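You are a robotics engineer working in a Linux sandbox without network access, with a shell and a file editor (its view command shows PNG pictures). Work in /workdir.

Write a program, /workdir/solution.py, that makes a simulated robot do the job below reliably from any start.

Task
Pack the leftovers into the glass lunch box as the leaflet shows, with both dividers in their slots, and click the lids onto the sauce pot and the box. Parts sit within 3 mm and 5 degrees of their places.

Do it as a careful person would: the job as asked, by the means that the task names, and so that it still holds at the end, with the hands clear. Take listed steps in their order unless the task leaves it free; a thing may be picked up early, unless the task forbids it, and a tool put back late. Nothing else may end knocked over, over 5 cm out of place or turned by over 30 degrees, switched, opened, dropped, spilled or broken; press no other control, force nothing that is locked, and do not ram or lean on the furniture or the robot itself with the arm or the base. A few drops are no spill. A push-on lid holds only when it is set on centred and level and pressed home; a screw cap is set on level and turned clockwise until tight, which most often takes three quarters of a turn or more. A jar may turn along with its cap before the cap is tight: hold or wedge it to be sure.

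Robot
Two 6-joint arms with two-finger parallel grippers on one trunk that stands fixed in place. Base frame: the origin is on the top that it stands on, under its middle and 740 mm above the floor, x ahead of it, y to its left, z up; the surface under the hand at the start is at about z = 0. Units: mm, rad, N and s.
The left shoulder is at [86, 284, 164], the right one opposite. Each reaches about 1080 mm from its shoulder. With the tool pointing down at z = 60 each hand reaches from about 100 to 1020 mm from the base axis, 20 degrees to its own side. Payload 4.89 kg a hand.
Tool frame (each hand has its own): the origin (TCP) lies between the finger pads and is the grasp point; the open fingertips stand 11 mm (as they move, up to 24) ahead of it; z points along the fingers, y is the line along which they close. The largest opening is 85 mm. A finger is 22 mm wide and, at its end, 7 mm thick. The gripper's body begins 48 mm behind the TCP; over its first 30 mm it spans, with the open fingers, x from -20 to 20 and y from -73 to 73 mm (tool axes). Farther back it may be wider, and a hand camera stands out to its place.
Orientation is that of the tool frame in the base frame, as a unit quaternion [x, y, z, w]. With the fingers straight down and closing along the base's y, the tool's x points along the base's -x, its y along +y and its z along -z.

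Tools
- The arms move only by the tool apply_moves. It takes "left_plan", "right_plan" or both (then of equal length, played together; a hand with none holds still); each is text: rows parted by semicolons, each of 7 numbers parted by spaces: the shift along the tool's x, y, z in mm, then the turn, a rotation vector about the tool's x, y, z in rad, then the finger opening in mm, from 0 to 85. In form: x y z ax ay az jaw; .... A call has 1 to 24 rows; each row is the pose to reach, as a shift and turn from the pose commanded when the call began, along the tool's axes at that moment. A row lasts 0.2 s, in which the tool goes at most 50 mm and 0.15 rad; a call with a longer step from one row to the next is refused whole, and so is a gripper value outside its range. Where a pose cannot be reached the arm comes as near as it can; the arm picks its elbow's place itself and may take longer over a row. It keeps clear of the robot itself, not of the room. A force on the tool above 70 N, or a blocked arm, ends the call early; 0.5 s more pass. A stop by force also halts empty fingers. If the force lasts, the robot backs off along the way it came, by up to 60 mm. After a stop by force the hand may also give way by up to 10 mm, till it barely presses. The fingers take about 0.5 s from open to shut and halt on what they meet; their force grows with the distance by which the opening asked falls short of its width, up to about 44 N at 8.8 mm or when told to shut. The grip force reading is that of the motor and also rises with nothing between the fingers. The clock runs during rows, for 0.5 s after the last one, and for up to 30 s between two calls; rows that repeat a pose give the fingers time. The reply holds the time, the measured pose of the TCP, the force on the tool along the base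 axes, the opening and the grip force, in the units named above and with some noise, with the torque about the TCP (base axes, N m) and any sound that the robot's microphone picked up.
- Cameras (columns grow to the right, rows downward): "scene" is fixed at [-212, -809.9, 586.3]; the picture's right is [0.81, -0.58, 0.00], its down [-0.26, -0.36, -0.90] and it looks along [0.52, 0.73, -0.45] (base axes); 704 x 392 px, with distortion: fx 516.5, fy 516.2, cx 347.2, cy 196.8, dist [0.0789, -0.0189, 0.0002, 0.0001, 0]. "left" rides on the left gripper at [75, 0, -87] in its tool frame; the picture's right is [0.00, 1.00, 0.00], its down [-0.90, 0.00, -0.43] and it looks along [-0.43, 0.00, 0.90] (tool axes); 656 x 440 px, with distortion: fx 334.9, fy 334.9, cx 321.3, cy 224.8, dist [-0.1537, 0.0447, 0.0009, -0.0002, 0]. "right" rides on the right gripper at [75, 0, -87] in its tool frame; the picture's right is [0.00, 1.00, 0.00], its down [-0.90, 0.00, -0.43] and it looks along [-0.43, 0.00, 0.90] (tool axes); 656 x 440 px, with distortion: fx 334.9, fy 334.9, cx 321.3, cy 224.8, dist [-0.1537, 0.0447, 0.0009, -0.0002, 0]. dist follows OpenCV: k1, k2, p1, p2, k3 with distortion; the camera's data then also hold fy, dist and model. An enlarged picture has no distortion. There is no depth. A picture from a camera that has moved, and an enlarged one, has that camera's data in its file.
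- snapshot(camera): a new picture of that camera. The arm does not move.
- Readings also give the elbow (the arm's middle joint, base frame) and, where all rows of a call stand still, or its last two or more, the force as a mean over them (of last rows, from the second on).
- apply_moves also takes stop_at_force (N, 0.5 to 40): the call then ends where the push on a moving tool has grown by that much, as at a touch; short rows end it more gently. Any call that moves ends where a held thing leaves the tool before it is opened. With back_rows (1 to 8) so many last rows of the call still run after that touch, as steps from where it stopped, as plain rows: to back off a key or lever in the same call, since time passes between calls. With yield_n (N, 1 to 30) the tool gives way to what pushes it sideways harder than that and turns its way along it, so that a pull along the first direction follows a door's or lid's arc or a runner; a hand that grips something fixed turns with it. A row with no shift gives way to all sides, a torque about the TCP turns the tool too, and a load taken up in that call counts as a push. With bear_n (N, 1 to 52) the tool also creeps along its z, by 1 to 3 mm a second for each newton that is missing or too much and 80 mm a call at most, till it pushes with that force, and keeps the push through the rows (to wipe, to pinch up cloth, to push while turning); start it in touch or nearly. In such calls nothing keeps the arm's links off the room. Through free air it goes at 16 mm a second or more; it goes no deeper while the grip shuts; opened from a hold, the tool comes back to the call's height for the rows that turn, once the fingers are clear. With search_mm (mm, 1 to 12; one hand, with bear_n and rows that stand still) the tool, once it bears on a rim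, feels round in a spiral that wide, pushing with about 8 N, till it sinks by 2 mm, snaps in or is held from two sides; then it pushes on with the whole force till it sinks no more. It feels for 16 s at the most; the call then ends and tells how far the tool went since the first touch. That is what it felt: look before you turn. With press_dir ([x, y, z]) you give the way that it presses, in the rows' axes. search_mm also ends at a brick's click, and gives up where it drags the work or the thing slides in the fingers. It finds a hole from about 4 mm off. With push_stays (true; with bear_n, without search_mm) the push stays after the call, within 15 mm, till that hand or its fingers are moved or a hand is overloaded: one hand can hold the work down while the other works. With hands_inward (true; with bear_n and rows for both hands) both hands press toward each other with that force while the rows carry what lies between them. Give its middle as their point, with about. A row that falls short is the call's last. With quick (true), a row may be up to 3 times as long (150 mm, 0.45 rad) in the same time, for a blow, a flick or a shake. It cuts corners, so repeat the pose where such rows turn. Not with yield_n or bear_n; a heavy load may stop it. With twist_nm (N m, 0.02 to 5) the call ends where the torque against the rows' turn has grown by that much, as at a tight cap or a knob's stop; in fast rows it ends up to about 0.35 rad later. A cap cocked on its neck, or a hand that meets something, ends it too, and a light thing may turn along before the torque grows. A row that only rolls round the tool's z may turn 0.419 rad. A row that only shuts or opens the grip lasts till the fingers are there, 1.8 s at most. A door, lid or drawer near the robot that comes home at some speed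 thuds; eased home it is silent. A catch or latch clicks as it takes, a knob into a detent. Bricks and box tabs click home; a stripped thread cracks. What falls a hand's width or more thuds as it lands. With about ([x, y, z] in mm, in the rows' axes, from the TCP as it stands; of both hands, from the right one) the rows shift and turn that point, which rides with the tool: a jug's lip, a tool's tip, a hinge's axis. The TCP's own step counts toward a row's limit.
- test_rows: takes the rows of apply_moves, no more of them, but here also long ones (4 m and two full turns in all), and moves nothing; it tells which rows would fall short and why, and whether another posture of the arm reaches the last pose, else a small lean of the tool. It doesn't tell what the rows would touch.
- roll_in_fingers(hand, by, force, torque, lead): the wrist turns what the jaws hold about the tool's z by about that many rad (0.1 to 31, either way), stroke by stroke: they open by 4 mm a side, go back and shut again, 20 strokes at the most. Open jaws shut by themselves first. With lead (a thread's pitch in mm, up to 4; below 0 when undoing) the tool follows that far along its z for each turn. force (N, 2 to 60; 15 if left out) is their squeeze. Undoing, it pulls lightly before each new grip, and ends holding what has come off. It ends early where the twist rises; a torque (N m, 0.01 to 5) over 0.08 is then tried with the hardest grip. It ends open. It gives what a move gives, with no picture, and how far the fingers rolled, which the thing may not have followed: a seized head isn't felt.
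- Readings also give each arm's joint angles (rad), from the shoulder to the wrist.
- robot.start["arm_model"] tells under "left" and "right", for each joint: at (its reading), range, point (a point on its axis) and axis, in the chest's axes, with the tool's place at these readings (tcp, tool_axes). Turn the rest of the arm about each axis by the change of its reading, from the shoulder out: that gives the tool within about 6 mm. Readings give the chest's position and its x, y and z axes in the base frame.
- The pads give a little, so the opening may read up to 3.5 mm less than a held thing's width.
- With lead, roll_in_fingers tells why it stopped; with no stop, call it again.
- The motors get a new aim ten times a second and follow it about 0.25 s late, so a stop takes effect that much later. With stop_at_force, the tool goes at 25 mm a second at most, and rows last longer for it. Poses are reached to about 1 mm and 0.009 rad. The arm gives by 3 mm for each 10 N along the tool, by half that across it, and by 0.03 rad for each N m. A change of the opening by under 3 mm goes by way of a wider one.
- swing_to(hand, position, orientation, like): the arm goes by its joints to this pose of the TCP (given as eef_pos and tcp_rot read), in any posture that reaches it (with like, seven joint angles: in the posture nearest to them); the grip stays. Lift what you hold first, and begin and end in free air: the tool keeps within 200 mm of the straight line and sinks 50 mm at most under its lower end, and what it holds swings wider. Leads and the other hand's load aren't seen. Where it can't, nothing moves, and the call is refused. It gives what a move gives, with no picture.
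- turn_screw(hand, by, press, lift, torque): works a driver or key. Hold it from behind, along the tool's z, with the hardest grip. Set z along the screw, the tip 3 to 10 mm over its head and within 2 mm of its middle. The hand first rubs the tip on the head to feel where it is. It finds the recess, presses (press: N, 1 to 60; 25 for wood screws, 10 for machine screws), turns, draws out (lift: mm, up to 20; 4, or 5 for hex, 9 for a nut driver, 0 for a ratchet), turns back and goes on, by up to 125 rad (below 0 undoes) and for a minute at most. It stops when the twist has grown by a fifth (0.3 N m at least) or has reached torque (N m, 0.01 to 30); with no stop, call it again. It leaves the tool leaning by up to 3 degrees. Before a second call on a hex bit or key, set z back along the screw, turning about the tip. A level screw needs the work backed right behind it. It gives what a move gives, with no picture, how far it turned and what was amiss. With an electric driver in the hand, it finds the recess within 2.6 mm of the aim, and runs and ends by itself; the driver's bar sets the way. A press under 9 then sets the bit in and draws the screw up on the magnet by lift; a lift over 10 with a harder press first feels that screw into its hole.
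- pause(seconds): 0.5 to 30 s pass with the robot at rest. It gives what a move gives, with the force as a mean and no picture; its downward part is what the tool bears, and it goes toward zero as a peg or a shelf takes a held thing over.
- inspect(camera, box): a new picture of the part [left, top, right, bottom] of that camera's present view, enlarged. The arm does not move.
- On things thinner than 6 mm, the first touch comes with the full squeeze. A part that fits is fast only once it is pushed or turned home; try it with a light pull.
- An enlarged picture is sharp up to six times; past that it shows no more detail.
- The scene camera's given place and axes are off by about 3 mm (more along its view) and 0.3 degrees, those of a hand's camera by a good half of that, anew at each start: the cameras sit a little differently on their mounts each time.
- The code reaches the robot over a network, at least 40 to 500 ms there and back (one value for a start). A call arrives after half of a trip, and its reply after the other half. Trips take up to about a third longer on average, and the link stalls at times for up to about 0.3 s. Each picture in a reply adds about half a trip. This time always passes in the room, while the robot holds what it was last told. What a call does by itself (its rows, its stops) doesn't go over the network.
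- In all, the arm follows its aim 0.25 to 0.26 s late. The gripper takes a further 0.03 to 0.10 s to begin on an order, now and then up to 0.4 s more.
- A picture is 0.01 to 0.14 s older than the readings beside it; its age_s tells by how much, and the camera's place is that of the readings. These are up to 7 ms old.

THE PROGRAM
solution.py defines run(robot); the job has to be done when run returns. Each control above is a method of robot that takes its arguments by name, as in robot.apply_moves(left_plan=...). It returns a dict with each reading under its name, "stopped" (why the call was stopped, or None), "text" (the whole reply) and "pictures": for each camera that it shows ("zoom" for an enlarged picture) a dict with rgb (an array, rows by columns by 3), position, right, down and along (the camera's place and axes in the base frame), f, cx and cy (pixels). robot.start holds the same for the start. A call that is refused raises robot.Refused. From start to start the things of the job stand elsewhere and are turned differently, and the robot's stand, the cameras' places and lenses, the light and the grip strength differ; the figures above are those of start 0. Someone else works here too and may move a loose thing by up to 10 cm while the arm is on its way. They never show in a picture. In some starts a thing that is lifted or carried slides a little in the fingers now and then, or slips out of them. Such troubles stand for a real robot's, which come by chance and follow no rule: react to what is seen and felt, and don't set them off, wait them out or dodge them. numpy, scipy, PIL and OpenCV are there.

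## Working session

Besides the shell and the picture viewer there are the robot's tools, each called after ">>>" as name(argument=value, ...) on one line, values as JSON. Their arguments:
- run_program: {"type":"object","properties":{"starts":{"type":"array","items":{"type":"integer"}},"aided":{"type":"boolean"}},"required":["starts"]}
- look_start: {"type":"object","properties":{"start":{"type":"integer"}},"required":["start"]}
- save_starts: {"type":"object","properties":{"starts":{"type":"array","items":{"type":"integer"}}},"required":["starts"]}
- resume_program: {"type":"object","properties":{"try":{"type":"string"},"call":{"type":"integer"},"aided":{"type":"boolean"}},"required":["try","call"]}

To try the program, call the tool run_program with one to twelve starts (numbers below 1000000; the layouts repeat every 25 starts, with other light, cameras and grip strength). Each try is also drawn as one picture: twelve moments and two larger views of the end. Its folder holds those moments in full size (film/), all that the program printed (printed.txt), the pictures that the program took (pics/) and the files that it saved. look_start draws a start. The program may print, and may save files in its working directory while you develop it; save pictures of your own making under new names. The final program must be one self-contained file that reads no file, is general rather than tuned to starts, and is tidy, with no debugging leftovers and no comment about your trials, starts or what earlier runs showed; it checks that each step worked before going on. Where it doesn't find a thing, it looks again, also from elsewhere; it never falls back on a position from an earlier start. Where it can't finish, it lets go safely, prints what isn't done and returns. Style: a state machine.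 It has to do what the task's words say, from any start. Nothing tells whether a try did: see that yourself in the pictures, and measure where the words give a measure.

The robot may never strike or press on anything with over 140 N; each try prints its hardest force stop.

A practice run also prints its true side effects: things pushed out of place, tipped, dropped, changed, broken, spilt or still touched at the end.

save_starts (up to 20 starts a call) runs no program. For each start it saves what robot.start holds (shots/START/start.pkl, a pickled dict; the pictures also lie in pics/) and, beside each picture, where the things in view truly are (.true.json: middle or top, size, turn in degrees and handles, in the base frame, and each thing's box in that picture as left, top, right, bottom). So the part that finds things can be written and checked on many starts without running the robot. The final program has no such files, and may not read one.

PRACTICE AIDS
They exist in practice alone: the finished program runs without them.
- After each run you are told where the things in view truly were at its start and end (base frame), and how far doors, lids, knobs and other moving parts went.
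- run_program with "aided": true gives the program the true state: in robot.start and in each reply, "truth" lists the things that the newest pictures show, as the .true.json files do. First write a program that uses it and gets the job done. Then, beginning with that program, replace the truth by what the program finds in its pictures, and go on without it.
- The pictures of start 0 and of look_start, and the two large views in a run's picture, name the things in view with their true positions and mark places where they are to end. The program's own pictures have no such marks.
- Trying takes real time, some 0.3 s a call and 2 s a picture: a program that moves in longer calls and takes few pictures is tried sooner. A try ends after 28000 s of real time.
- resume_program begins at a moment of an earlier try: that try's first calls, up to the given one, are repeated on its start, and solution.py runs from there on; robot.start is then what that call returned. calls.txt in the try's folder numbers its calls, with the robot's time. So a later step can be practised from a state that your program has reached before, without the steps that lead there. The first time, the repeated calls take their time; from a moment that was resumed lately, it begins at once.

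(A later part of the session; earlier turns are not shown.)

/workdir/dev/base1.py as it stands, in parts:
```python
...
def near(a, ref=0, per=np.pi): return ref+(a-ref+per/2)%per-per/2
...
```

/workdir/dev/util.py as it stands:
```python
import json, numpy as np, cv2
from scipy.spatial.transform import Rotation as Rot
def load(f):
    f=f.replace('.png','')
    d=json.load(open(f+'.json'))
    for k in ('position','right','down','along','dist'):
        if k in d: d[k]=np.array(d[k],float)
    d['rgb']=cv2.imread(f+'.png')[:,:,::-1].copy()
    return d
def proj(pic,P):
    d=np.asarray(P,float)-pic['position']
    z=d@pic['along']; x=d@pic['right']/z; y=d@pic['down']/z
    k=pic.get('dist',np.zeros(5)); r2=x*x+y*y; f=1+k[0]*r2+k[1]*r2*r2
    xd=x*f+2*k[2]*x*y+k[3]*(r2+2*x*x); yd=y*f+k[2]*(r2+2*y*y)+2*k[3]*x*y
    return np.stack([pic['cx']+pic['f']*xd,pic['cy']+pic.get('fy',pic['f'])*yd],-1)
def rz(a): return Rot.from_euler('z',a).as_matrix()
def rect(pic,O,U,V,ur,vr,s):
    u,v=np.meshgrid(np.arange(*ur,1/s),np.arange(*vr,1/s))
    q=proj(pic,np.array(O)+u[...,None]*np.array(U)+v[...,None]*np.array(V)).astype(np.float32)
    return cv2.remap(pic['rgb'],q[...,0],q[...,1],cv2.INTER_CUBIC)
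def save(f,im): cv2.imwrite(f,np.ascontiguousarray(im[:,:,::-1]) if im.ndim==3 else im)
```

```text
divider 1 [ 1.  0. 29.] -90 0 gap 4.0 38.3  
divider 2 [ 1.  0. 29.] -90 0 gap 4.0 39.1  
divider 3 [ 1. -0. 29.] -90 0 gap 4.0 39.0  
divider 4 [ 1.  0. 29.] -90 0 gap 4.0 38.8  
divider 5 [ 2. -0. 29.] -90 0 gap 4.0 39.1  
divider 6 [ 1. -1. 29.] 90 0 gap 4.0 38.9  
[239. 104.  55.] right t 183.3 got [240.0, 104.3, 59.2] F [0.3, 0.0, 0.4] T [0.0, 0.02, -0.02] gap 4.0 39.1 stop stopped in row 6 (right hand): the force on the tool changed by as muc []

start 7: the program ran to its end; ended at 180 s after 107 calls; force stops 0; side effects: none; picture: runs/012_start7/film.png
truly, at the start (base frame, mm): glass lunch box middle [205.0, 15.0, 30.0], turned -177.0 degrees; divider middle [218.0, 188.0, 31.0], turned -88.0 degrees; divider middle [220.0, 140.0, 31.0], turned -88.0 degrees; meatball middle [386.0, 22.0, 16.0], turned -44.0 degrees; meatball middle [471.0, 241.0, 16.0], turned -100.0 degrees; meatball middle [363.0, 403.0, 21.0], turned -144.0 degrees; cornbread middle [173.0, 313.0, 17.0], turned -166.0 degrees; sauce pot middle [220.0, -133.0, 18.0], turned 29.0 degrees; sauce pot lid middle [367.0, -206.0, 6.0], turned -64.0 degrees; lunch box lid middle [345.0, -400.0, 21.0], turned 159.0 degrees; leaflet middle [627.0, -2.0, 133.0], turned -92.0 degrees; supper plate middle [418.0, 376.0, 10.0], turned -87.0 degrees; drying block middle [219.0, 164.0, 12.0], turned -88.0 degrees
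truly, at the end (base frame, mm): glass lunch box middle [205.0, 15.0, 30.0], turned -177.0 degrees; divider middle [218.0, 188.0, 31.0], turned -88.0 degrees; divider middle [220.0, 140.0, 31.0], turned -88.0 degrees; meatball middle [386.0, 22.0, 16.0], turned -44.0 degrees; meatball middle [471.0, 241.0, 16.0], turned -100.0 degrees; meatball middle [363.0, 403.0, 21.0], turned -144.0 degrees; cornbread middle [173.0, 313.0, 17.0], turned -166.0 degrees; sauce pot middle [221.0, -132.0, 18.0], turned 29.0 degrees; sauce pot lid middle [367.0, -206.0, 6.0], turned -64.0 degrees; lunch box lid middle [281.0, -465.0, 21.0], turned 152.0 degrees; drying block middle [219.0, 164.0, 12.0], turned -88.0 degrees; supper plate middle [418.0, 376.0, 10.0], turned -87.0 degrees; leaflet middle [627.0, -2.0, 133.0], turned -92.0 degrees
205.7, 21.2] F [0.6, -0.1, 0.2] T [-0.01, -0.02, 0.0] gap 50.4 39.4 stop stopped in row 6 (right hand): the force on the tool changed by as muc []
sauce pot closed [-1. -0. 23.] 0 0 gap 43.6 35.6  
sauce pot 0 [-0. -0. 23.] 0 0 gap 43.6 35.5  
sauce pot 1 [-1.  0. 23.] 1 0 gap 43.6 35.8  
sauce pot 2 [-0.  0. 22.] 1 0 gap 43.6 35.0  
sauce pot 3 [-1.  0. 22.] 0 0 gap 43.6 35.5  
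sauce pot 4 [-0. -0. 23.] 1 0 gap 43.6 34.9  
sauce pot 5 [-0.  0. 23.] 1 0 gap 43.6 35.6  
sauce pot 6 [-1. -0. 22.] 0 0 gap 43.6 35.5  
[ 220. -133.   38.] right t 107.8 got [220.4, -132.0, 41.0] F [-0.6, -0.3, -0.5] T [-0.03, -0.02, 0.01] gap 43.6 35.3 stop stopped in row 6 (right hand): the force on the tool changed by as muc []
MOVED z110 lunch box lid [345.0, -400.0, 21.0] 159.0 [303.0, -444.0, 21.0] 152.0 0
MOVED z110 small plate [335.0, -795.0, 12.0] -90.0 [170.0, -790.0, 12.0] -90.0 0
MOVED z110 lunch box lid [303.0, -444.0, 21.0] 152.0 [280.0, -464.0, 21.0] 152.0 0
MOVED z110 small plate [170.0, -790.0, 12.0] -90.0 [335.0, -795.0, 12.0] -90.0 0
MOVED z110 small plate [335.0, -795.0, 12.0] -90.0 [170.0, -790.0, 12.0] -90.0 0
MOVED z76 small plate [170.0, -790.0, 12.0] -90.0 [335.0, -795.0, 12.0] -90.0 0
MOVED z76 small plate [335.0, -795.0, 12.0] -90.0 [170.0, -790.0, 12.0] -90.0 0
MOVED down small plate [170.0, -790.0, 12.0] -90.0 [335.0, -795.0, 12.0] -90.0 0
MOVED down small plate [335.0, -795.0, 12.0] -90.0 [170.0, -790.0, 12.0] -90.0 0
lunch box lid closed [-1. -0. 45.] 0 0 gap 0.0 33.9  
[ 280. -464.   80.] right t 130.5 got [279.5, -463.1, 74.5] F [0.2, -0.5, 1.0] T [0.01, 0.01, 0.0] gap 0.0 35.3 stop stopped in row 1 (right hand): the held thing left the tool; the comma []
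lunch box lid 0 [-2. -1. 54.] 0 0 gap 0.0 35.3  [281.0, -465.0, 21.0]
after {'name': 'lunch box lid', 'centre': [281.0, -465.0, 21.0], 'size': [200.0, 136.0, 41.0], 'yaw': 152.0, 'tilt': 0, 'foot_top_z': [0.0, 41.0], 'handles': [[281.0, -465.0, 34.0]]}
divider closed [-0.  0. 27.] -90 0 gap 4.2 39.6  
divider 0 [-0.  0. 28.] -90 0 gap 4.2 40.1  
divider 1 [ 0. -0. 27.] -90 0 gap 4.2 39.9  
divider 2 [-1. -0. 27.] -90 0 gap 4.2 39.7  
divider 3 [-0. -0. 27.] -90 0 gap 4.2 39.1  
divider 4 [-0. -0. 27.] -90 0 gap 4.2 39.9  
divider 5 [ 0. -0. 28.] -90 0 gap 4.2 40.1  
divider 6 [-0.  1. 27.] 90 0 gap 4.2 39.6  
[220. 140.  55.] right t 176.5 got [220.2, 140.3, 57.9] F [-0.3, -0.2, 0.8] T [0.01, -0.03, 0.02] gap 4.2 39.9 stop stopped in row 6 (right hand): the force on the tool changed by as muc []

start 8: the program ran to its end; ended at 148 s after 102 calls; force stops 0; side effects: none; picture: runs/012_start8/film.png
truly, at the start (base frame, mm): glass lunch box middle [267.0, -10.0, 30.0], turned 179.0 degrees; divider middle [291.0, 253.0, 31.0], turned -74.0 degrees; divider middle [304.0, 207.0, 31.0], turned -74.0 degrees; meatball middle [355.0, 102.0, 16.0], turned -164.0 degrees; meatball middle [293.0, 445.0, 16.0], turned 97.0 degrees; meatball middle [195.0, 233.0, 16.0], turned -14.0 degrees; cornbread middle [510.0, 427.0, 22.0], turned -126.0 degrees; sauce pot middle [456.0, -249.0, 18.0], turned 5.0 degrees; sauce pot lid middle [442.0, 170.0, 6.0], turned -134.0 degrees; lunch box lid middle [245.0, -330.0, 21.0], turned -32.0 degrees; leaflet middle [623.0, 33.0, 133.0], turned -92.0 degrees; supper plate middle [496.0, 400.0, 10.0], turned -73.0 degrees; drying block middle [298.0, 230.0, 12.0], turned -74.0 degrees
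truly, at the end (base frame, mm): glass lunch box middle [267.0, -10.0, 30.0], turned 179.0 degrees; divider middle [291.0, 254.0, 31.0], turned -75.0 degrees; divider middle [305.0, 209.0, 31.0], turned -75.0 degrees; meatball middle [355.0, 102.0, 16.0], turned -164.0 degrees; meatball middle [293.0, 445.0, 16.0], turned 97.0 degrees; meatball middle [195.0, 233.0, 16.0], turned -14.0 degrees; cornbread middle [510.0, 427.0, 22.0], turned -126.0 degrees; sauce pot middle [457.0, -249.0, 18.0], turned 4.0 degrees; sauce pot lid middle [443.0, 170.0, 6.0], turned -134.0 degrees; lunch box lid middle [245.0, -330.0, 21.0], turned -32.0 degrees; drying block middle [297.0, 231.0, 12.0], turned -75.0 degrees; supper plate middle [496.0, 400.0, 10.0], turned -73.0 degrees; leaflet middle [623.0, 33.0, 133.0], turned -92.0 degrees
sauce pot lid closed [-1.  0. 16.] 18 0 gap 49.8 31.1  
sauce pot lid 0 [-1. -0. 16.] 18 0 gap 49.8 31.2  
sauce pot lid 1 [-0.  0. 17.] 18 0 gap 49.8 30.7  
sauce pot lid 2 [-1. -0. 17.] 18 1 gap 49.8 31.2  
sauce pot lid 3 [-1. -0. 17.] 18 1 gap 49.8 31.8  
sauce pot lid 4 [-1. -0. 17.] 18 1 gap 49.8 31.4  
sauce pot lid 5 [-0.  0. 16.] 18 0 gap 49.8 31.3  
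sauce pot lid 6 [-0.  0. 17.] 18 0 gap 49.8 31.4  
[442. 170.  19.] right t 60.4 got [442.2, 170.1, 21.8] F [-0.1, -0.2, -0.4] T [0.02, -0.02, 0.01] gap 49.8 31.1 stop stopped in row 6 (right hand): the force on the tool changed by as muc []
sauce pot closed [-1.  0. 23.] -25 0 gap 43.4 29.0  
sauce pot 0 [-1. -0. 23.] -25 1 gap 43.4 28.5  
sauce pot 1 [-2.  0. 23.] -25 1 gap 43.4 29.1  
sauce pot 2 [-1.  0. 23.] -24 1 gap 43.4 28.7  
sauce pot 3 [-1.  0. 23.] -24 1 gap 43.4 28.5  
sauce pot 4 [-2.  0. 23.] -24 0 gap 43.4 29.1  
sauce pot 5 [-1. -0. 23.] -24 1 gap 43.4 28.7  
sauce pot 6 [-1. -0. 23.] -24 1 gap 43.4 28.4  
[ 456. -249.   38.] right t 94.8 got [455.5, -249.4, 41.4] F [-0.4, -0.4, 1.0] T [-0.05, 0.02, -0.02] gap 43.4 28.1 stop stopped in row 6 (right hand): the force on the tool changed by as muc []
MOVED z110 small plate [170.0, -740.0, 12.0] -90.0 [335.0, -745.0, 12.0] -90.0 0
MOVED z76 small plate [335.0, -745.0, 12.0] -90.0 [170.0, -740.0, 12.0] -90.0 0
MOVED z76 small plate [170.0, -740.0, 12.0] -90.0 [335.0, -745.0, 12.0] -90.0 0
unreachable lunch box lid
divider closed [-1.  0. 27.] -90 0 gap 4.0 31.1  
divider 0 [-1. -0. 28.] -90 0 gap 4.0 31.0  
divider 1 [-2. -0. 27.] -90 0 gap 4.0 30.9  
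divider 2 [-1.  0. 28.] -90 0 gap 4.0 31.1  
divider 3 [-1.  0. 27.] -90 0 gap 4.0 30.6  
divider 4 [-1. -0. 28.] -90 0 gap 4.0 31.0  
divider 5 [-2. -0. 27.] -90 0 gap 4.0 31.4  
divider 6 [-1. -0. 27.] -90 0 gap 4.0 30.4  
[304. 207.  55.] right t 145.3 got [303.8, 208.4, 57.7] F [0.4, 0.5, 0.2] T [-0.05, -0.02, 0.0] gap 4.0 31.2 stop stopped in row 6 (right hand): the force on the tool changed by as muc []

start 9: the program ran to its end; ended at 195 s after 114 calls; force stops 0; side effects: none; picture: runs/012_start9/film.png
truly, at the start (base frame, mm): glass lunch box middle [402.0, -85.0, 30.0], turned -12.0 degrees; divider middle [415.0, 168.0, 31.0], turned -109.0 degrees; divider middle [400.0, 122.0, 31.0], turned -109.0 degrees; meatball middle [463.0, 247.0, 16.0], turned 12.0 degrees; meatball middle [561.0, 426.0, 16.0], turned -34.0 degrees; cornbread middle [103.0, 226.0, 17.0], turned -102.0 degrees; sauce pot middle [212.0, 29.0, 18.0], turned -164.0 degrees; sauce pot lid middle [485.0, -399.0, 6.0], turned -26.0 degrees; lunch box lid middle [281.0, -335.0, 21.0], turned -101.0 degrees; leaflet middle [633.0, -32.0, 133.0], turned -91.0 degrees; supper plate middle [360.0, 342.0, 10.0], turned -90.0 degrees; drying block middle [407.0, 145.0, 12.0], turned -109.0 degrees
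truly, at the end (base frame, mm): glass lunch box middle [402.0, -85.0, 30.0], turned -12.0 degrees; divider middle [415.0, 167.0, 31.0], turned -109.0 degrees; divider middle [398.0, 123.0, 31.0], turned -109.0 degrees; meatball middle [374.0, 493.0, 16.0], turned -63.0 degrees; meatball middle [463.0, 247.0, 16.0], turned 12.0 degrees; meatball middle [561.0, 426.0, 16.0], turned -34.0 degrees; sauce pot middle [214.0, 29.0, 18.0], turned -164.0 degrees; sauce pot lid middle [485.0, -399.0, 6.0], turned -26.0 degrees; lunch box lid middle [281.0, -335.0, 21.0], turned -101.0 degrees; drying block middle [407.0, 145.0, 12.0], turned -109.0 degrees; supper plate middle [360.0, 342.0, 10.0], turned -90.0 degrees; leaflet middle [633.0, -32.0, 133.0], turned -91.0 degrees
sauce pot lid closed [-0.  0. 16.] -55 0 gap 49.6 33.6  
sauce pot lid 0 [-1.  1. 16.] -55 0 gap 49.6 33.2  
sauce pot lid 1 [-0. -0. 16.] -54 1 gap 49.6 34.0  
sauce pot lid 2 [-1.  0. 16.] -55 0 gap 49.6 33.9  
sauce pot lid 3 [-1. -0. 16.] -55 0 gap 49.6 33.8  
sauce pot lid 4 [-1.  0. 16.] -54 0 gap 49.6 33.5  
sauce pot lid 5 [-1. -0. 16.] -55 0 gap 49.6 33.7  
sauce pot lid 6 [-1.  0. 16.] -55 0 gap 49.6 34.0  
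[ 485. -399.   19.] right t 65.9 got [484.3, -398.8, 21.7] F [0.4, -0.2, 0.9] T [0.0, 0.04, 0.02] gap 49.6 33.3 stop stopped in row 6 (right hand): the force on the tool changed by as muc []
sauce pot closed [-1.  0. 23.] -12 0 gap 42.6 31.3  
sauce pot 0 [-1. -0. 23.] -12 0 gap 42.6 31.6  
sauce pot 1 [-1.  0. 23.] -12 0 gap 42.6 30.9  
sauce pot 2 [-0.  0. 23.] -12 0 gap 42.6 31.6  
sauce pot 3 [-0.  0. 23.] -12 0 gap 42.6 30.6  
sauce pot 4 [-1.  0. 23.] -12 0 gap 42.6 30.9  
sauce pot 5 [-1.  0. 23.] -12 0 gap 42.6 31.2  
sauce pot 6 [-1.  0. 23.] -12 0 gap 42.6 31.0  
[212.  29.  38.] right t 110.1 got [212.9, 29.1, 41.0] F [-0.1, 0.0, 0.8] T [0.0, 0.0, 0.01] gap 42.6 30.9 stop stopped in row 6 (right hand): the force on the tool changed by as muc []
lunch box lid closed [ 1.  0. 27.] 0 0 gap 14.1 38.8  
lunch box lid 0 [ 0.  0. 27.] 0 0 gap 14.1 38.7  
lunch box lid 1 [ 0.  0. 27.] 0 1 gap 14.1 38.7  
lunch box lid 2 [-0. -0. 27.] 0 0 gap 14.1 38.7  
lunch box lid 3 [ 0.  0. 28.] 0 0 gap 14.1 39.0  
lunch box lid 4 [-0.  0. 27.] 0 0 gap 14.1 39.0  
lunch box lid 5 [ 1. -0. 28.] 0 0 gap 14.1 38.7  
lunch box lid 6 [ 1.  0. 27.] 0 0 gap 14.1 38.7  
[ 281. -335.   45.] right t 147.9 got [281.2, -334.7, 47.9] F [-0.7, -0.7, -1.6] T [-0.01, 0.0, -0.01] gap 14.1 39.1 stop stopped in row 6 (right hand): the force on the tool changed by as muc []
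divider closed [ 2.  0. 28.] 90 0 gap 4.0 35.3  
divider 0 [ 1. -0. 29.] -90 0 gap 4.0 34.9  
divider 1 [ 1.  0. 29.] -90 0 gap 4.0 35.4  
divider 2 [ 2.  0. 28.] 90 0 gap 4.0 34.7  
divider 3 [ 1.  0. 28.] 90 0 gap 4.0 34.4  
divider 4 [ 1. -0. 28.] -90 0 gap 4.0 34.6  
divider 5 [ 1. -0. 28.] 90 0 gap 4.0 34.9  
divider 6 [ 1.  0. 28.] 90 1 gap 4.0 34.9  
[400. 122.  55.] right t 191.8 got [399.3, 122.1, 59.1] F [-1.0, -0.3, 0.9] T [0.02, -0.02, 0.01] gap 4.0 35.0 stop stopped in row 6 (right hand): the force on the tool changed by as muc []

start 10: the program ran to its end; ended at 167 s after 108 calls; force stops 0; side effects: none; picture: runs/012_start10/film.png
truly, at the start (base frame, mm): glass lunch box middle [205.0, -11.0, 30.0], turned -55.0 degrees; divider middle [228.0, 197.0, 31.0], turned -76.0 degrees; divider middle [240.0, 151.0, 31.0], turned -76.0 degrees; meatball middle [469.0, 316.0, 16.0], turned -79.0 degrees; meatball middle [427.0, 150.0, 16.0], turned -16.0 degrees; cornbread middle [393.0, -21.0, 17.0], turned 26.0 degrees; sauce pot lid middle [441.0, -151.0, 6.0], turned -179.0 degrees; lunch box lid middle [390.0, -298.0, 21.0], turned -163.0 degrees; leaflet middle [632.0, -9.0, 133.0], turned -89.0 degrees; supper plate middle [360.0, 392.0, 10.0], turned -90.0 degrees; drying block middle [234.0, 174.0, 12.0], turned -76.0 degrees
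truly, at the end (base frame, mm): glass lunch box middle [205.0, -11.0, 30.0], turned -55.0 degrees; divider middle [228.0, 198.0, 31.0], turned -76.0 degrees; divider middle [241.0, 152.0, 31.0], turned -76.0 degrees; meatball middle [275.0, 293.0, 16.0], turned 0.0 degrees; meatball middle [469.0, 316.0, 16.0], turned -79.0 degrees; meatball middle [427.0, 150.0, 16.0], turned -16.0 degrees; cornbread middle [393.0, -21.0, 17.0], turned 26.0 degrees; sauce pot lid middle [439.0, -152.0, 6.0], turned -179.0 degrees; lunch box lid middle [390.0, -299.0, 21.0], turned -163.0 degrees; drying block middle [234.0, 175.0, 12.0], turned -76.0 degrees; supper plate middle [360.0, 392.0, 10.0], turned -90.0 degrees; leaflet middle [632.0, -9.0, 133.0], turned -89.0 degrees
sauce pot lid closed [ 1. -0. 16.] -28 0 gap 50.0 22.0  
sauce pot lid 0 [ 0. -0. 17.] -28 0 gap 50.0 22.2  
sauce pot lid 1 [ 1. -0. 16.] -28 1 gap 50.0 22.2  
sauce pot lid 2 [ 0. -0. 17.] -28 1 gap 50.0 22.7  
sauce pot lid 3 [ 0.  0. 16.] -27 1 gap 50.0 22.6  
sauce pot lid 4 [ 1.  0. 17.] -28 1 gap 50.0 23.3  
sauce pot lid 5 [ 0. -0. 17.] -28 0 gap 50.0 22.5  
sauce pot lid 6 [ 1.  0. 17.] -28 1 gap 50.0 22.1  
[ 441. -151.   19.] right t 59.5 got [439.5, -151.8, 22.1] F [0.4, 0.2, 0.1] T [-0.02, 0.01, 0.04] gap 50.0 22.4 stop stopped in row 6 (right hand): the force on the tool changed by as muc []
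sauce pot closed [-2.  0. 23.] -25 0 gap 43.3 20.6  
sauce pot 0 [-3. -1. 23.] -25 1 gap 43.3 20.9  
sauce pot 1 [-2.  0. 23.] -25 0 gap 43.3 20.9  
sauce pot 2 [-2. -0. 23.] -30 0 gap 43.2 19.7  
sauce pot 3 [-1. -0. 20.] -32 0 gap 42.8 24.3  
sauce pot 4 [-2.  0. 20.] -33 1 gap 42.8 24.4  
sauce pot 5 [-3. -0. 20.] -33 1 gap 42.8 24.4  
sauce pot 6 [-2.  1. 20.] -33 1 gap 42.8 24.5  
[ 133. -169.   38.] right t 99.6 got [133.8, -169.2, 38.4] F [0.4, 0.2, 0.1] T [-0.03, 0.06, -0.01] gap 42.8 24.3 stop stopped in row 6 (right hand): the force on the tool changed by as muc []
lunch box lid closed [-1.  1. 27.] 0 0 gap 14.0 24.8  
lunch box lid 0 [-1.  0. 60.] 0 0 gap 0.1 20.7  
[ 390. -298.  135.] right t 120.1 got [389.7, -299.3, 83.6] F [0.9, -0.6, -0.5] T [-0.01, -0.02, 0.0] gap 0.1 19.8 stop stopped in row 2 (right hand): the held thing left the tool; the comma []
lunch box lid 1 [-1.  0. 63.] 0 0 gap 0.1 19.8  [390.0, -299.0, 21.0]
after {'name': 'lunch box lid', 'centre': [390.0, -299.0, 21.0], 'size': [200.0, 136.0, 41.0], 'yaw': -163.0, 'tilt': 0, 'foot_top_z': [0.0, 41.0], 'handles': [[390.0, -299.0, 34.0]]}
divider closed [-0. -0. 27.] 90 0 gap 4.2 21.2  
divider 0 [-0.  0. 28.] -90 0 gap 4.2 20.9  
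divider 1 [-0. -0. 27.] 90 0 gap 4.2 21.5  
divider 2 [-0. -0. 27.] -90 0 gap 4.2 21.2  
divider 3 [-0. -0. 27.] 90 0 gap 4.2 21.3  
divider 4 [-1.  0. 27.] 90 0 gap 4.2 21.3  
divider 5 [ 0. -0. 27.] -90 0 gap 4.2 20.7  
divider 6 [-0.  0. 27.] -90 0 gap 4.2 21.5  
[240. 151.  55.] right t 163.8 got [240.3, 151.6, 57.6] F [0.7, 0.1, 1.1] T [-0.02, 0.06, 0.01] gap 4.2 21.5 stop stopped in row 6 (right hand): the force on the tool changed by as muc []

start 11: the program ran to its end; ended at 140 s after 99 calls; force stops 0; side effects: none; picture: runs/012_start11/film.png
truly, at the start (base frame, mm): glass lunch box middle [377.0, -1.0, 30.0], turned 91.0 degrees; divider middle [219.0, 291.0, 31.0], turned -76.0 degrees; divider middle [231.0, 244.0, 31.0], turned -76.0 degrees; meatball middle [251.0, 604.0, 16.0], turned 71.0 degrees; meatball middle [292.0, 135.0, 16.0], turned -115.0 degrees; meatball middle [394.0, 545.0, 16.0], turned 24.0 degrees; cornbread middle [543.0, 340.0, 17.0], turned -133.0 degrees; sauce pot middle [143.0, 22.0, 18.0], turned 5.0 degrees; sauce pot lid middle [240.0, -37.0, 6.0], turned 81.0 degrees; lunch box lid middle [324.0, -300.0, 21.0], turned 160.0 degrees; leaflet middle [567.0, 61.0, 133.0], turned -88.0 degrees; supper plate middle [310.0, 442.0, 10.0], turned -90.0 degrees; drying block middle [225.0, 268.0, 12.0], turned -76.0 degrees
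truly, at the end (base frame, mm): glass lunch box middle [377.0, -1.0, 30.0], turned 91.0 degrees; divider middle [219.0, 291.0, 31.0], turned -76.0 degrees; divider middle [231.0, 244.0, 31.0], turned -76.0 degrees; meatball middle [251.0, 604.0, 16.0], turned 71.0 degrees; meatball middle [292.0, 135.0, 16.0], turned -115.0 degrees; meatball middle [394.0, 545.0, 16.0], turned 24.0 degrees; cornbread middle [543.0, 340.0, 17.0], turned -133.0 degrees; sauce pot middle [145.0, 22.0, 18.0], turned 5.0 degrees; sauce pot lid middle [240.0, -37.0, 6.0], turned 81.0 degrees; lunch box lid middle [324.0, -300.0, 21.0], turned 160.0 degrees; drying block middle [225.0, 268.0, 12.0], turned -76.0 degrees; supper plate middle [310.0, 442.0, 10.0], turned -90.0 degrees; leaflet middle [567.0, 61.0, 133.0], turned -88.0 degrees
sauce pot lid closed [ 0.  0. 17.] 52 0 gap 49.8 21.6  
sauce pot lid 0 [ 1.  0. 17.] 52 1 gap 49.8 21.8  
sauce pot lid 1 [ 1. -0. 17.] 52 1 gap 49.8 20.9  
sauce pot lid 2 [ 0. -0. 17.] 52 1 gap 49.8 21.3  
sauce pot lid 3 [ 1.  0. 17.] 52 0 gap 49.8 22.2  
sauce pot lid 4 [ 0.  0. 17.] 52 1 gap 49.8 22.0  
sauce pot lid 5 [ 1. -0. 17.] 52 1 gap 49.8 21.3  
sauce pot lid 6 [ 0.  0. 17.] 52 1 gap 49.8 22.0  
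[240. -37.  19.] right t 57.3 got [240.3, -37.0, 22.2] F [-0.4, 0.2, 0.0] T [-0.02, 0.02, 0.03] gap 49.8 22.1 stop stopped in row 6 (right hand): the force on the tool changed by as muc []
sauce pot closed [-1. -0. 24.] -24 0 gap 43.7 20.5  
sauce pot 0 [-0. -0. 24.] -24 0 gap 43.7 20.3  
sauce pot 1 [-1. -0. 24.] -24 0 gap 43.7 20.1  
sauce pot 2 [-1.  0. 24.] -24 0 gap 43.7 20.1  
sauce pot 3 [-1.  1. 24.] -24 0 gap 43.7 19.8  
sauce pot 4 [-0. -0. 24.] -23 0 gap 43.7 20.1  
sauce pot 5 [-1.  1. 24.] -23 0 gap 43.7 19.6  
sauce pot 6 [-1. -0. 24.] -24 0 gap 43.7 20.1  
[143.  22.  38.] right t 92.7 got [144.4, 21.9, 42.1] F [0.1, -0.5, 0.9] T [0.03, -0.06, 0.0] gap 43.7 20.3 stop stopped in row 6 (right hand): the force on the tool changed by as muc []
lunch box lid closed [-0.  0. 27.] 0 0 gap 14.1 23.6  
lunch box lid 0 [ 0. -0. 27.] 0 0 gap 14.1 23.4  
lunch box lid 1 [ 0.  1. 28.] 0 1 gap 14.1 23.4  
lunch box lid 2 [ 0.  0. 27.] 0 0 gap 14.1 23.9  
lunch box lid 3 [ 0. -1. 27.] 0 0 gap 14.1 23.5  
lunch box lid 4 [ 0. -1. 28.] 0 0 gap 14.1 23.7  
lunch box lid 5 [ 0.  0. 28.] 0 0 gap 14.1 23.9  
lunch box lid 6 [ 0.  0. 28.] 0 0 gap 14.1 23.9  
[ 324. -300.   45.] right t 125.5 got [324.0, -300.2, 48.0] F [-0.3, -0.9, 1.8] T [0.11, 0.28, 0.05] gap 14.1 23.9 stop stopped in row 6 (right hand): the force on the tool changed by as muc []
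unreachable divider

start 12: the program ran to its end; ended at 176 s after 109 calls; force stops 0; side effects: none; picture: runs/012_start12/film.png
truly, at the start (base frame, mm): glass lunch box middle [198.0, -113.0, 30.0], turned -63.0 degrees; divider middle [386.0, 141.0, 31.0], turned -89.0 degrees; divider middle [387.0, 93.0, 31.0], turned -89.0 degrees; meatball middle [497.0, 222.0, 16.0], turned 167.0 degrees; meatball middle [556.0, 304.0, 16.0], turned 142.0 degrees; meatball middle [317.0, 262.0, 16.0], turned 179.0 degrees; cornbread middle [220.0, 223.0, 17.0], turned 71.0 degrees; sauce pot middle [439.0, -243.0, 18.0], turned -31.0 degrees; sauce pot lid middle [230.0, 108.0, 6.0], turned 84.0 degrees; lunch box lid middle [423.0, -402.0, 21.0], turned 9.0 degrees; leaflet middle [632.0, 5.0, 133.0], turned -90.0 degrees; drying block middle [386.0, 117.0, 12.0], turned -89.0 degrees; supper plate middle [360.0, 392.0, 10.0], turned -90.0 degrees
truly, at the end (base frame, mm): glass lunch box middle [198.0, -113.0, 30.0], turned -63.0 degrees; divider middle [386.0, 140.0, 31.0], turned -89.0 degrees; divider middle [389.0, 92.0, 31.0], turned -89.0 degrees; meatball middle [497.0, 222.0, 16.0], turned 167.0 degrees; meatball middle [556.0, 304.0, 16.0], turned 142.0 degrees; meatball middle [317.0, 262.0, 16.0], turned 179.0 degrees; cornbread middle [220.0, 223.0, 17.0], turned 71.0 degrees; sauce pot middle [438.0, -243.0, 18.0], turned -30.0 degrees; sauce pot lid middle [230.0, 108.0, 6.0], turned 83.0 degrees; lunch box lid middle [424.0, -403.0, 21.0], turned 9.0 degrees; drying block middle [387.0, 116.0, 12.0], turned -89.0 degrees; leaflet middle [632.0, 5.0, 133.0], turned -90.0 degrees; supper plate middle [360.0, 392.0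, 10.0], turned -90.0 degrees
sauce pot lid closed [-1. -0. 17.] 55 0 gap 49.9 35.9  
sauce pot lid 0 [-1. -0. 17.] 54 1 gap 49.9 35.9  
sauce pot lid 1 [-1.  0. 17.] 54 0 gap 49.9 35.8  
sauce pot lid 2 [-1.  0. 17.] 54 0 gap 49.9 36.1  
sauce pot lid 3 [-1. -0. 17.] 54 1 gap 49.9 36.4  
sauce pot lid 4 [-1. -0. 17.] 54 0 gap 49.9 36.1  
sauce pot lid 5 [-1. -0. 17.] 54 1 gap 49.9 36.4  
sauce pot lid 6 [-1. -0. 17.] 54 0 gap 49.9 36.1  
[230. 108.  19.] right t 63.3 got [229.5, 107.7, 22.6] F [0.1, 0.0, 0.5] T [0.02, 0.0, -0.01] gap 49.9 36.1 stop stopped in row 6 (right hand): the force on the tool changed by as muc []
sauce pot closed [ 1. -0. 24.] -59 0 gap 42.9 33.9  
sauce pot 0 [ 1. -0. 24.] -59 0 gap 42.9 34.3  
sauce pot 1 [ 1. -0. 23.] -59 0 gap 42.9 34.1  
sauce pot 2 [ 1. -0. 23.] -59 1 gap 42.9 34.4  
sauce pot 3 [ 0.  0. 23.] -59 1 gap 42.9 34.1  
sauce pot 4 [ 1. -0. 24.] -59 1 gap 42.9 33.9  
sauce pot 5 [ 0.  0. 24.] -59 0 gap 42.9 34.8  
sauce pot 6 [ 1. -0. 24.] -59 1 gap 42.9 33.7  
[ 439. -243.   38.] right t 97.0 got [439.1, -243.0, 41.7] F [0.2, 0.2, 0.8] T [0.03, -0.03, -0.04] gap 42.9 34.2 stop stopped in row 6 (right hand): the force on the tool changed by as muc []
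lunch box lid closed [-0. -0. 26.] 0 0 gap 14.2 41.3  
lunch box lid 0 [-0.  0. 26.] 0 1 gap 14.2 41.5  
lunch box lid 1 [-1.  0. 27.] 0 0 gap 14.2 42.6  
lunch box lid 2 [-1.  0. 27.] 0 1 gap 14.2 41.4  
lunch box lid 3 [-0. -0. 27.] 0 0 gap 14.2 41.8  
lunch box lid 4 [-1. -0. 26.] 0 0 gap 14.2 42.3  
lunch box lid 5 [-1. -0. 27.] 0 1 gap 14.2 41.9  
lunch box lid 6 [-1.  0. 27.] 0 1 gap 14.2 41.6  
[ 423. -402.   45.] right t 134.4 got [423.0, -402.7, 47.4] F [0.7, 0.3, -1.5] T [-0.02, -0.05, 0.06] gap 14.2 41.6 stop stopped in row 6 (right hand): the force on the tool changed by as muc []
divider closed [-1. -1. 27.] 90 0 gap 3.9 37.2  
divider 0 [-1. -1. 27.] 90 0 gap 3.9 38.4  
divider 1 [-1. -0. 27.] 90 0 gap 3.9 37.9  
divider 2 [-0.  0. 28.] -89 0 gap 3.9 37.5  
divider 3 [-0.  0. 28.] 90 0 gap 3.9 37.8  
divider 4 [-0.  0. 28.] 90 0 gap 3.9 37.8  
divider 5 [-0. -0. 28.] 90 0 gap 3.9 37.4  
divider 6 [-0. -0. 28.] 90 0 gap 3.9 37.8  
[387.  93.  55.] right t 173.1 got [388.3, 91.6, 58.1] F [-0.5, -0.2, 0.0] T [0.01, -0.03, 0.0] gap 3.9 38.0 stop stopped in row 6 (right hand): the force on the tool changed by as muc []
```

```bash
cd /workdir
cat > /tmp/a.py <<'EOF'
import sys,glob; sys.path.insert(0,'/workdir/dev')
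from util import *
import collections
S=collections.defaultdict(list); ims=[]
for st in (0,2,3,4,5,6,7,8,9,10,11,12):
    D=f'/workdir/runs/012_start{st}/'
    K=json.load(open(D+'known.json'))
    fs=[f for f in sorted(glob.glob(D+'pics/*.png')) if '/000_' not in f][:8]
    W=[]
    for i,f in enumerate(fs):
        p=load(f); I=cv2.GaussianBlur(p['rgb'].astype(np.float32),(0,0),1)+4
        F=np.dstack([np.log(I[...,0]/I[...,1]),np.log(I[...,2]/I[...,1]),np.log(I[...,1])])
        g=np.stack(np.meshgrid(np.arange(150,480,10),np.arange(-450,500,10),[0]),-1).reshape(-1,3)
        def samp(P):
            q=proj(p,P).round().astype(int); ok=(q[:,0]>0)&(q[:,0]<655)&(q[:,1]>0)&(q[:,1]<268); return F[q[ok,1],q[ok,0]]
        w=np.median(samp(g),0); W.append(w)
        for n,L in K.items():
            for t in L:
                c=np.array(t['centre'])
                if n=='sauce pot': c[2]=32
                if n=='lunch box lid': c=c+rz(np.radians(t['yaw']))@[70,0,-8]
                if n=='drying block': c=c+rz(np.radians(t['yaw']))@[40*np.sign((p['position']-c)@rz(np.radians(t['yaw']))[:,0]),0,-6]
                v=samp(c[None])
                if len(v): S[n].append(v[0]-w)
        if st in (4,10,11) and i in (0,1,5): 
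            ims.append(np.hstack([p['rgb'][::-1,::-1],np.dstack([np.clip(128+(F[...,0]-w[0])*800,0,255)]*3).astype(np.uint8)[::-1,::-1]]) if i==1 else p['rgb'][::-1,::-1])
    print(st,np.round(W,2)[[0,1,2,5,6],:2].tolist())
for n,v in S.items(): print(n,len(v),np.percentile(v,[10,50,90],axis=0).T.round(2).tolist())
save('/workdir/pics/m.png',cv2.resize(np.vstack([np.hstack(ims[i:i+3]) for i in (0,3,6)]),None,fx=0.7,fy=0.7,interpolation=cv2.INTER_AREA))
EOF
python3 /tmp/a.py | sed 's/\(\.[0-9][0-9]\)[0-9]*/\1/g'
```

```text
0 [[0.01, -0.07], [0.01, -0.07], [0.01, -0.07], [0.05, -0.07], [0.05, -0.07]]
2 [[0.03, -0.09], [0.03, -0.07], [0.02, -0.09], [0.01, -0.10], [0.02, -0.10]]
3 [[0.09, -0.07], [0.09, -0.07], [0.09, -0.05], [-0.01, 0.02], [-0.01, 0.01]]
4 [[0.05, -0.07], [0.05, -0.07], [0.05, -0.07], [0.05, -0.10], [0.05, -0.10]]
5 [[-0.00, -0.07], [-0.00, -0.07], [-0.01, -0.07], [0.03, -0.10], [0.05, -0.10]]
6 [[0.03, -0.07], [0.03, -0.07], [0.03, -0.07], [0.02, -0.10], [0.02, -0.09]]
7 [[0.09, -0.10], [0.09, -0.10], [0.09, -0.10], [0.05, -0.07], [0.05, -0.09]]
8 [[0.0, -0.07], [-0.0, -0.07], [-0.00, -0.07], [-0.0, -0.07], [0.00, -0.07]]
9 [[-0.00, -0.05], [-0.00, -0.05], [-0.01, -0.05], [0.05, -0.07], [0.05, -0.07]]
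10 [[0.05, -0.09], [0.05, -0.09], [0.05, -0.09], [0.00, -0.09], [0.01, -0.09]]
11 [[-0.00, -0.00], [-0.00, -0.00], [-0.00, -0.00], [-0.0, -0.01], [-0.0, -0.01]]
12 [[0.02, -0.05], [0.02, -0.05], [0.02, -0.05], [0.05, -0.07], [0.05, -0.07]]
glass lunch box 66 [[-0.08, -0.07, -0.07], [-0.01, -0.0, 0.01], [-0.13, -0.07, -0.01]]
divider 150 [[-0.68, -0.42, -0.12], [-0.25, -0.11, -0.06], [-1.01, -0.67, -0.29]]
meatball 160 [[0.29, 0.34, 0.41], [-0.29, -0.21, -0.14], [-1.2, -0.9, -0.69]]
cornbread 50 [[0.29, 0.31, 0.32], [-0.82, -0.74, -0.71], [-0.73, -0.36, -0.23]]
sauce pot lid 64 [[0.69, 0.91, 1.09], [-0.06, -0.0, 0.03], [-1.13, -0.93, -0.63]]
supper plate 58 [[-0.0, 0.0, 0.03], [-0.08, -0.0, 0.0], [-0.49, 0.06, 0.12]]
drying block 58 [[0.16, 0.2, 0.22], [-0.35, -0.3, -0.24], [-0.57, -0.42, -0.29]]
sauce pot 51 [[0.59, 1.08, 1.29], [-0.34, -0.13, 0.03], [-1.52, -1.23, -0.67]]
lunch box lid 66 [[-0.73, -0.67, -0.55], [-0.03, -0.02, -0.01], [-0.19, -0.07, 0.01]]
leaflet 4 [[0.0, 0.01, 0.01], [-0.02, 0.0, 0.01], [-0.13, 0.1, 0.13]]
```

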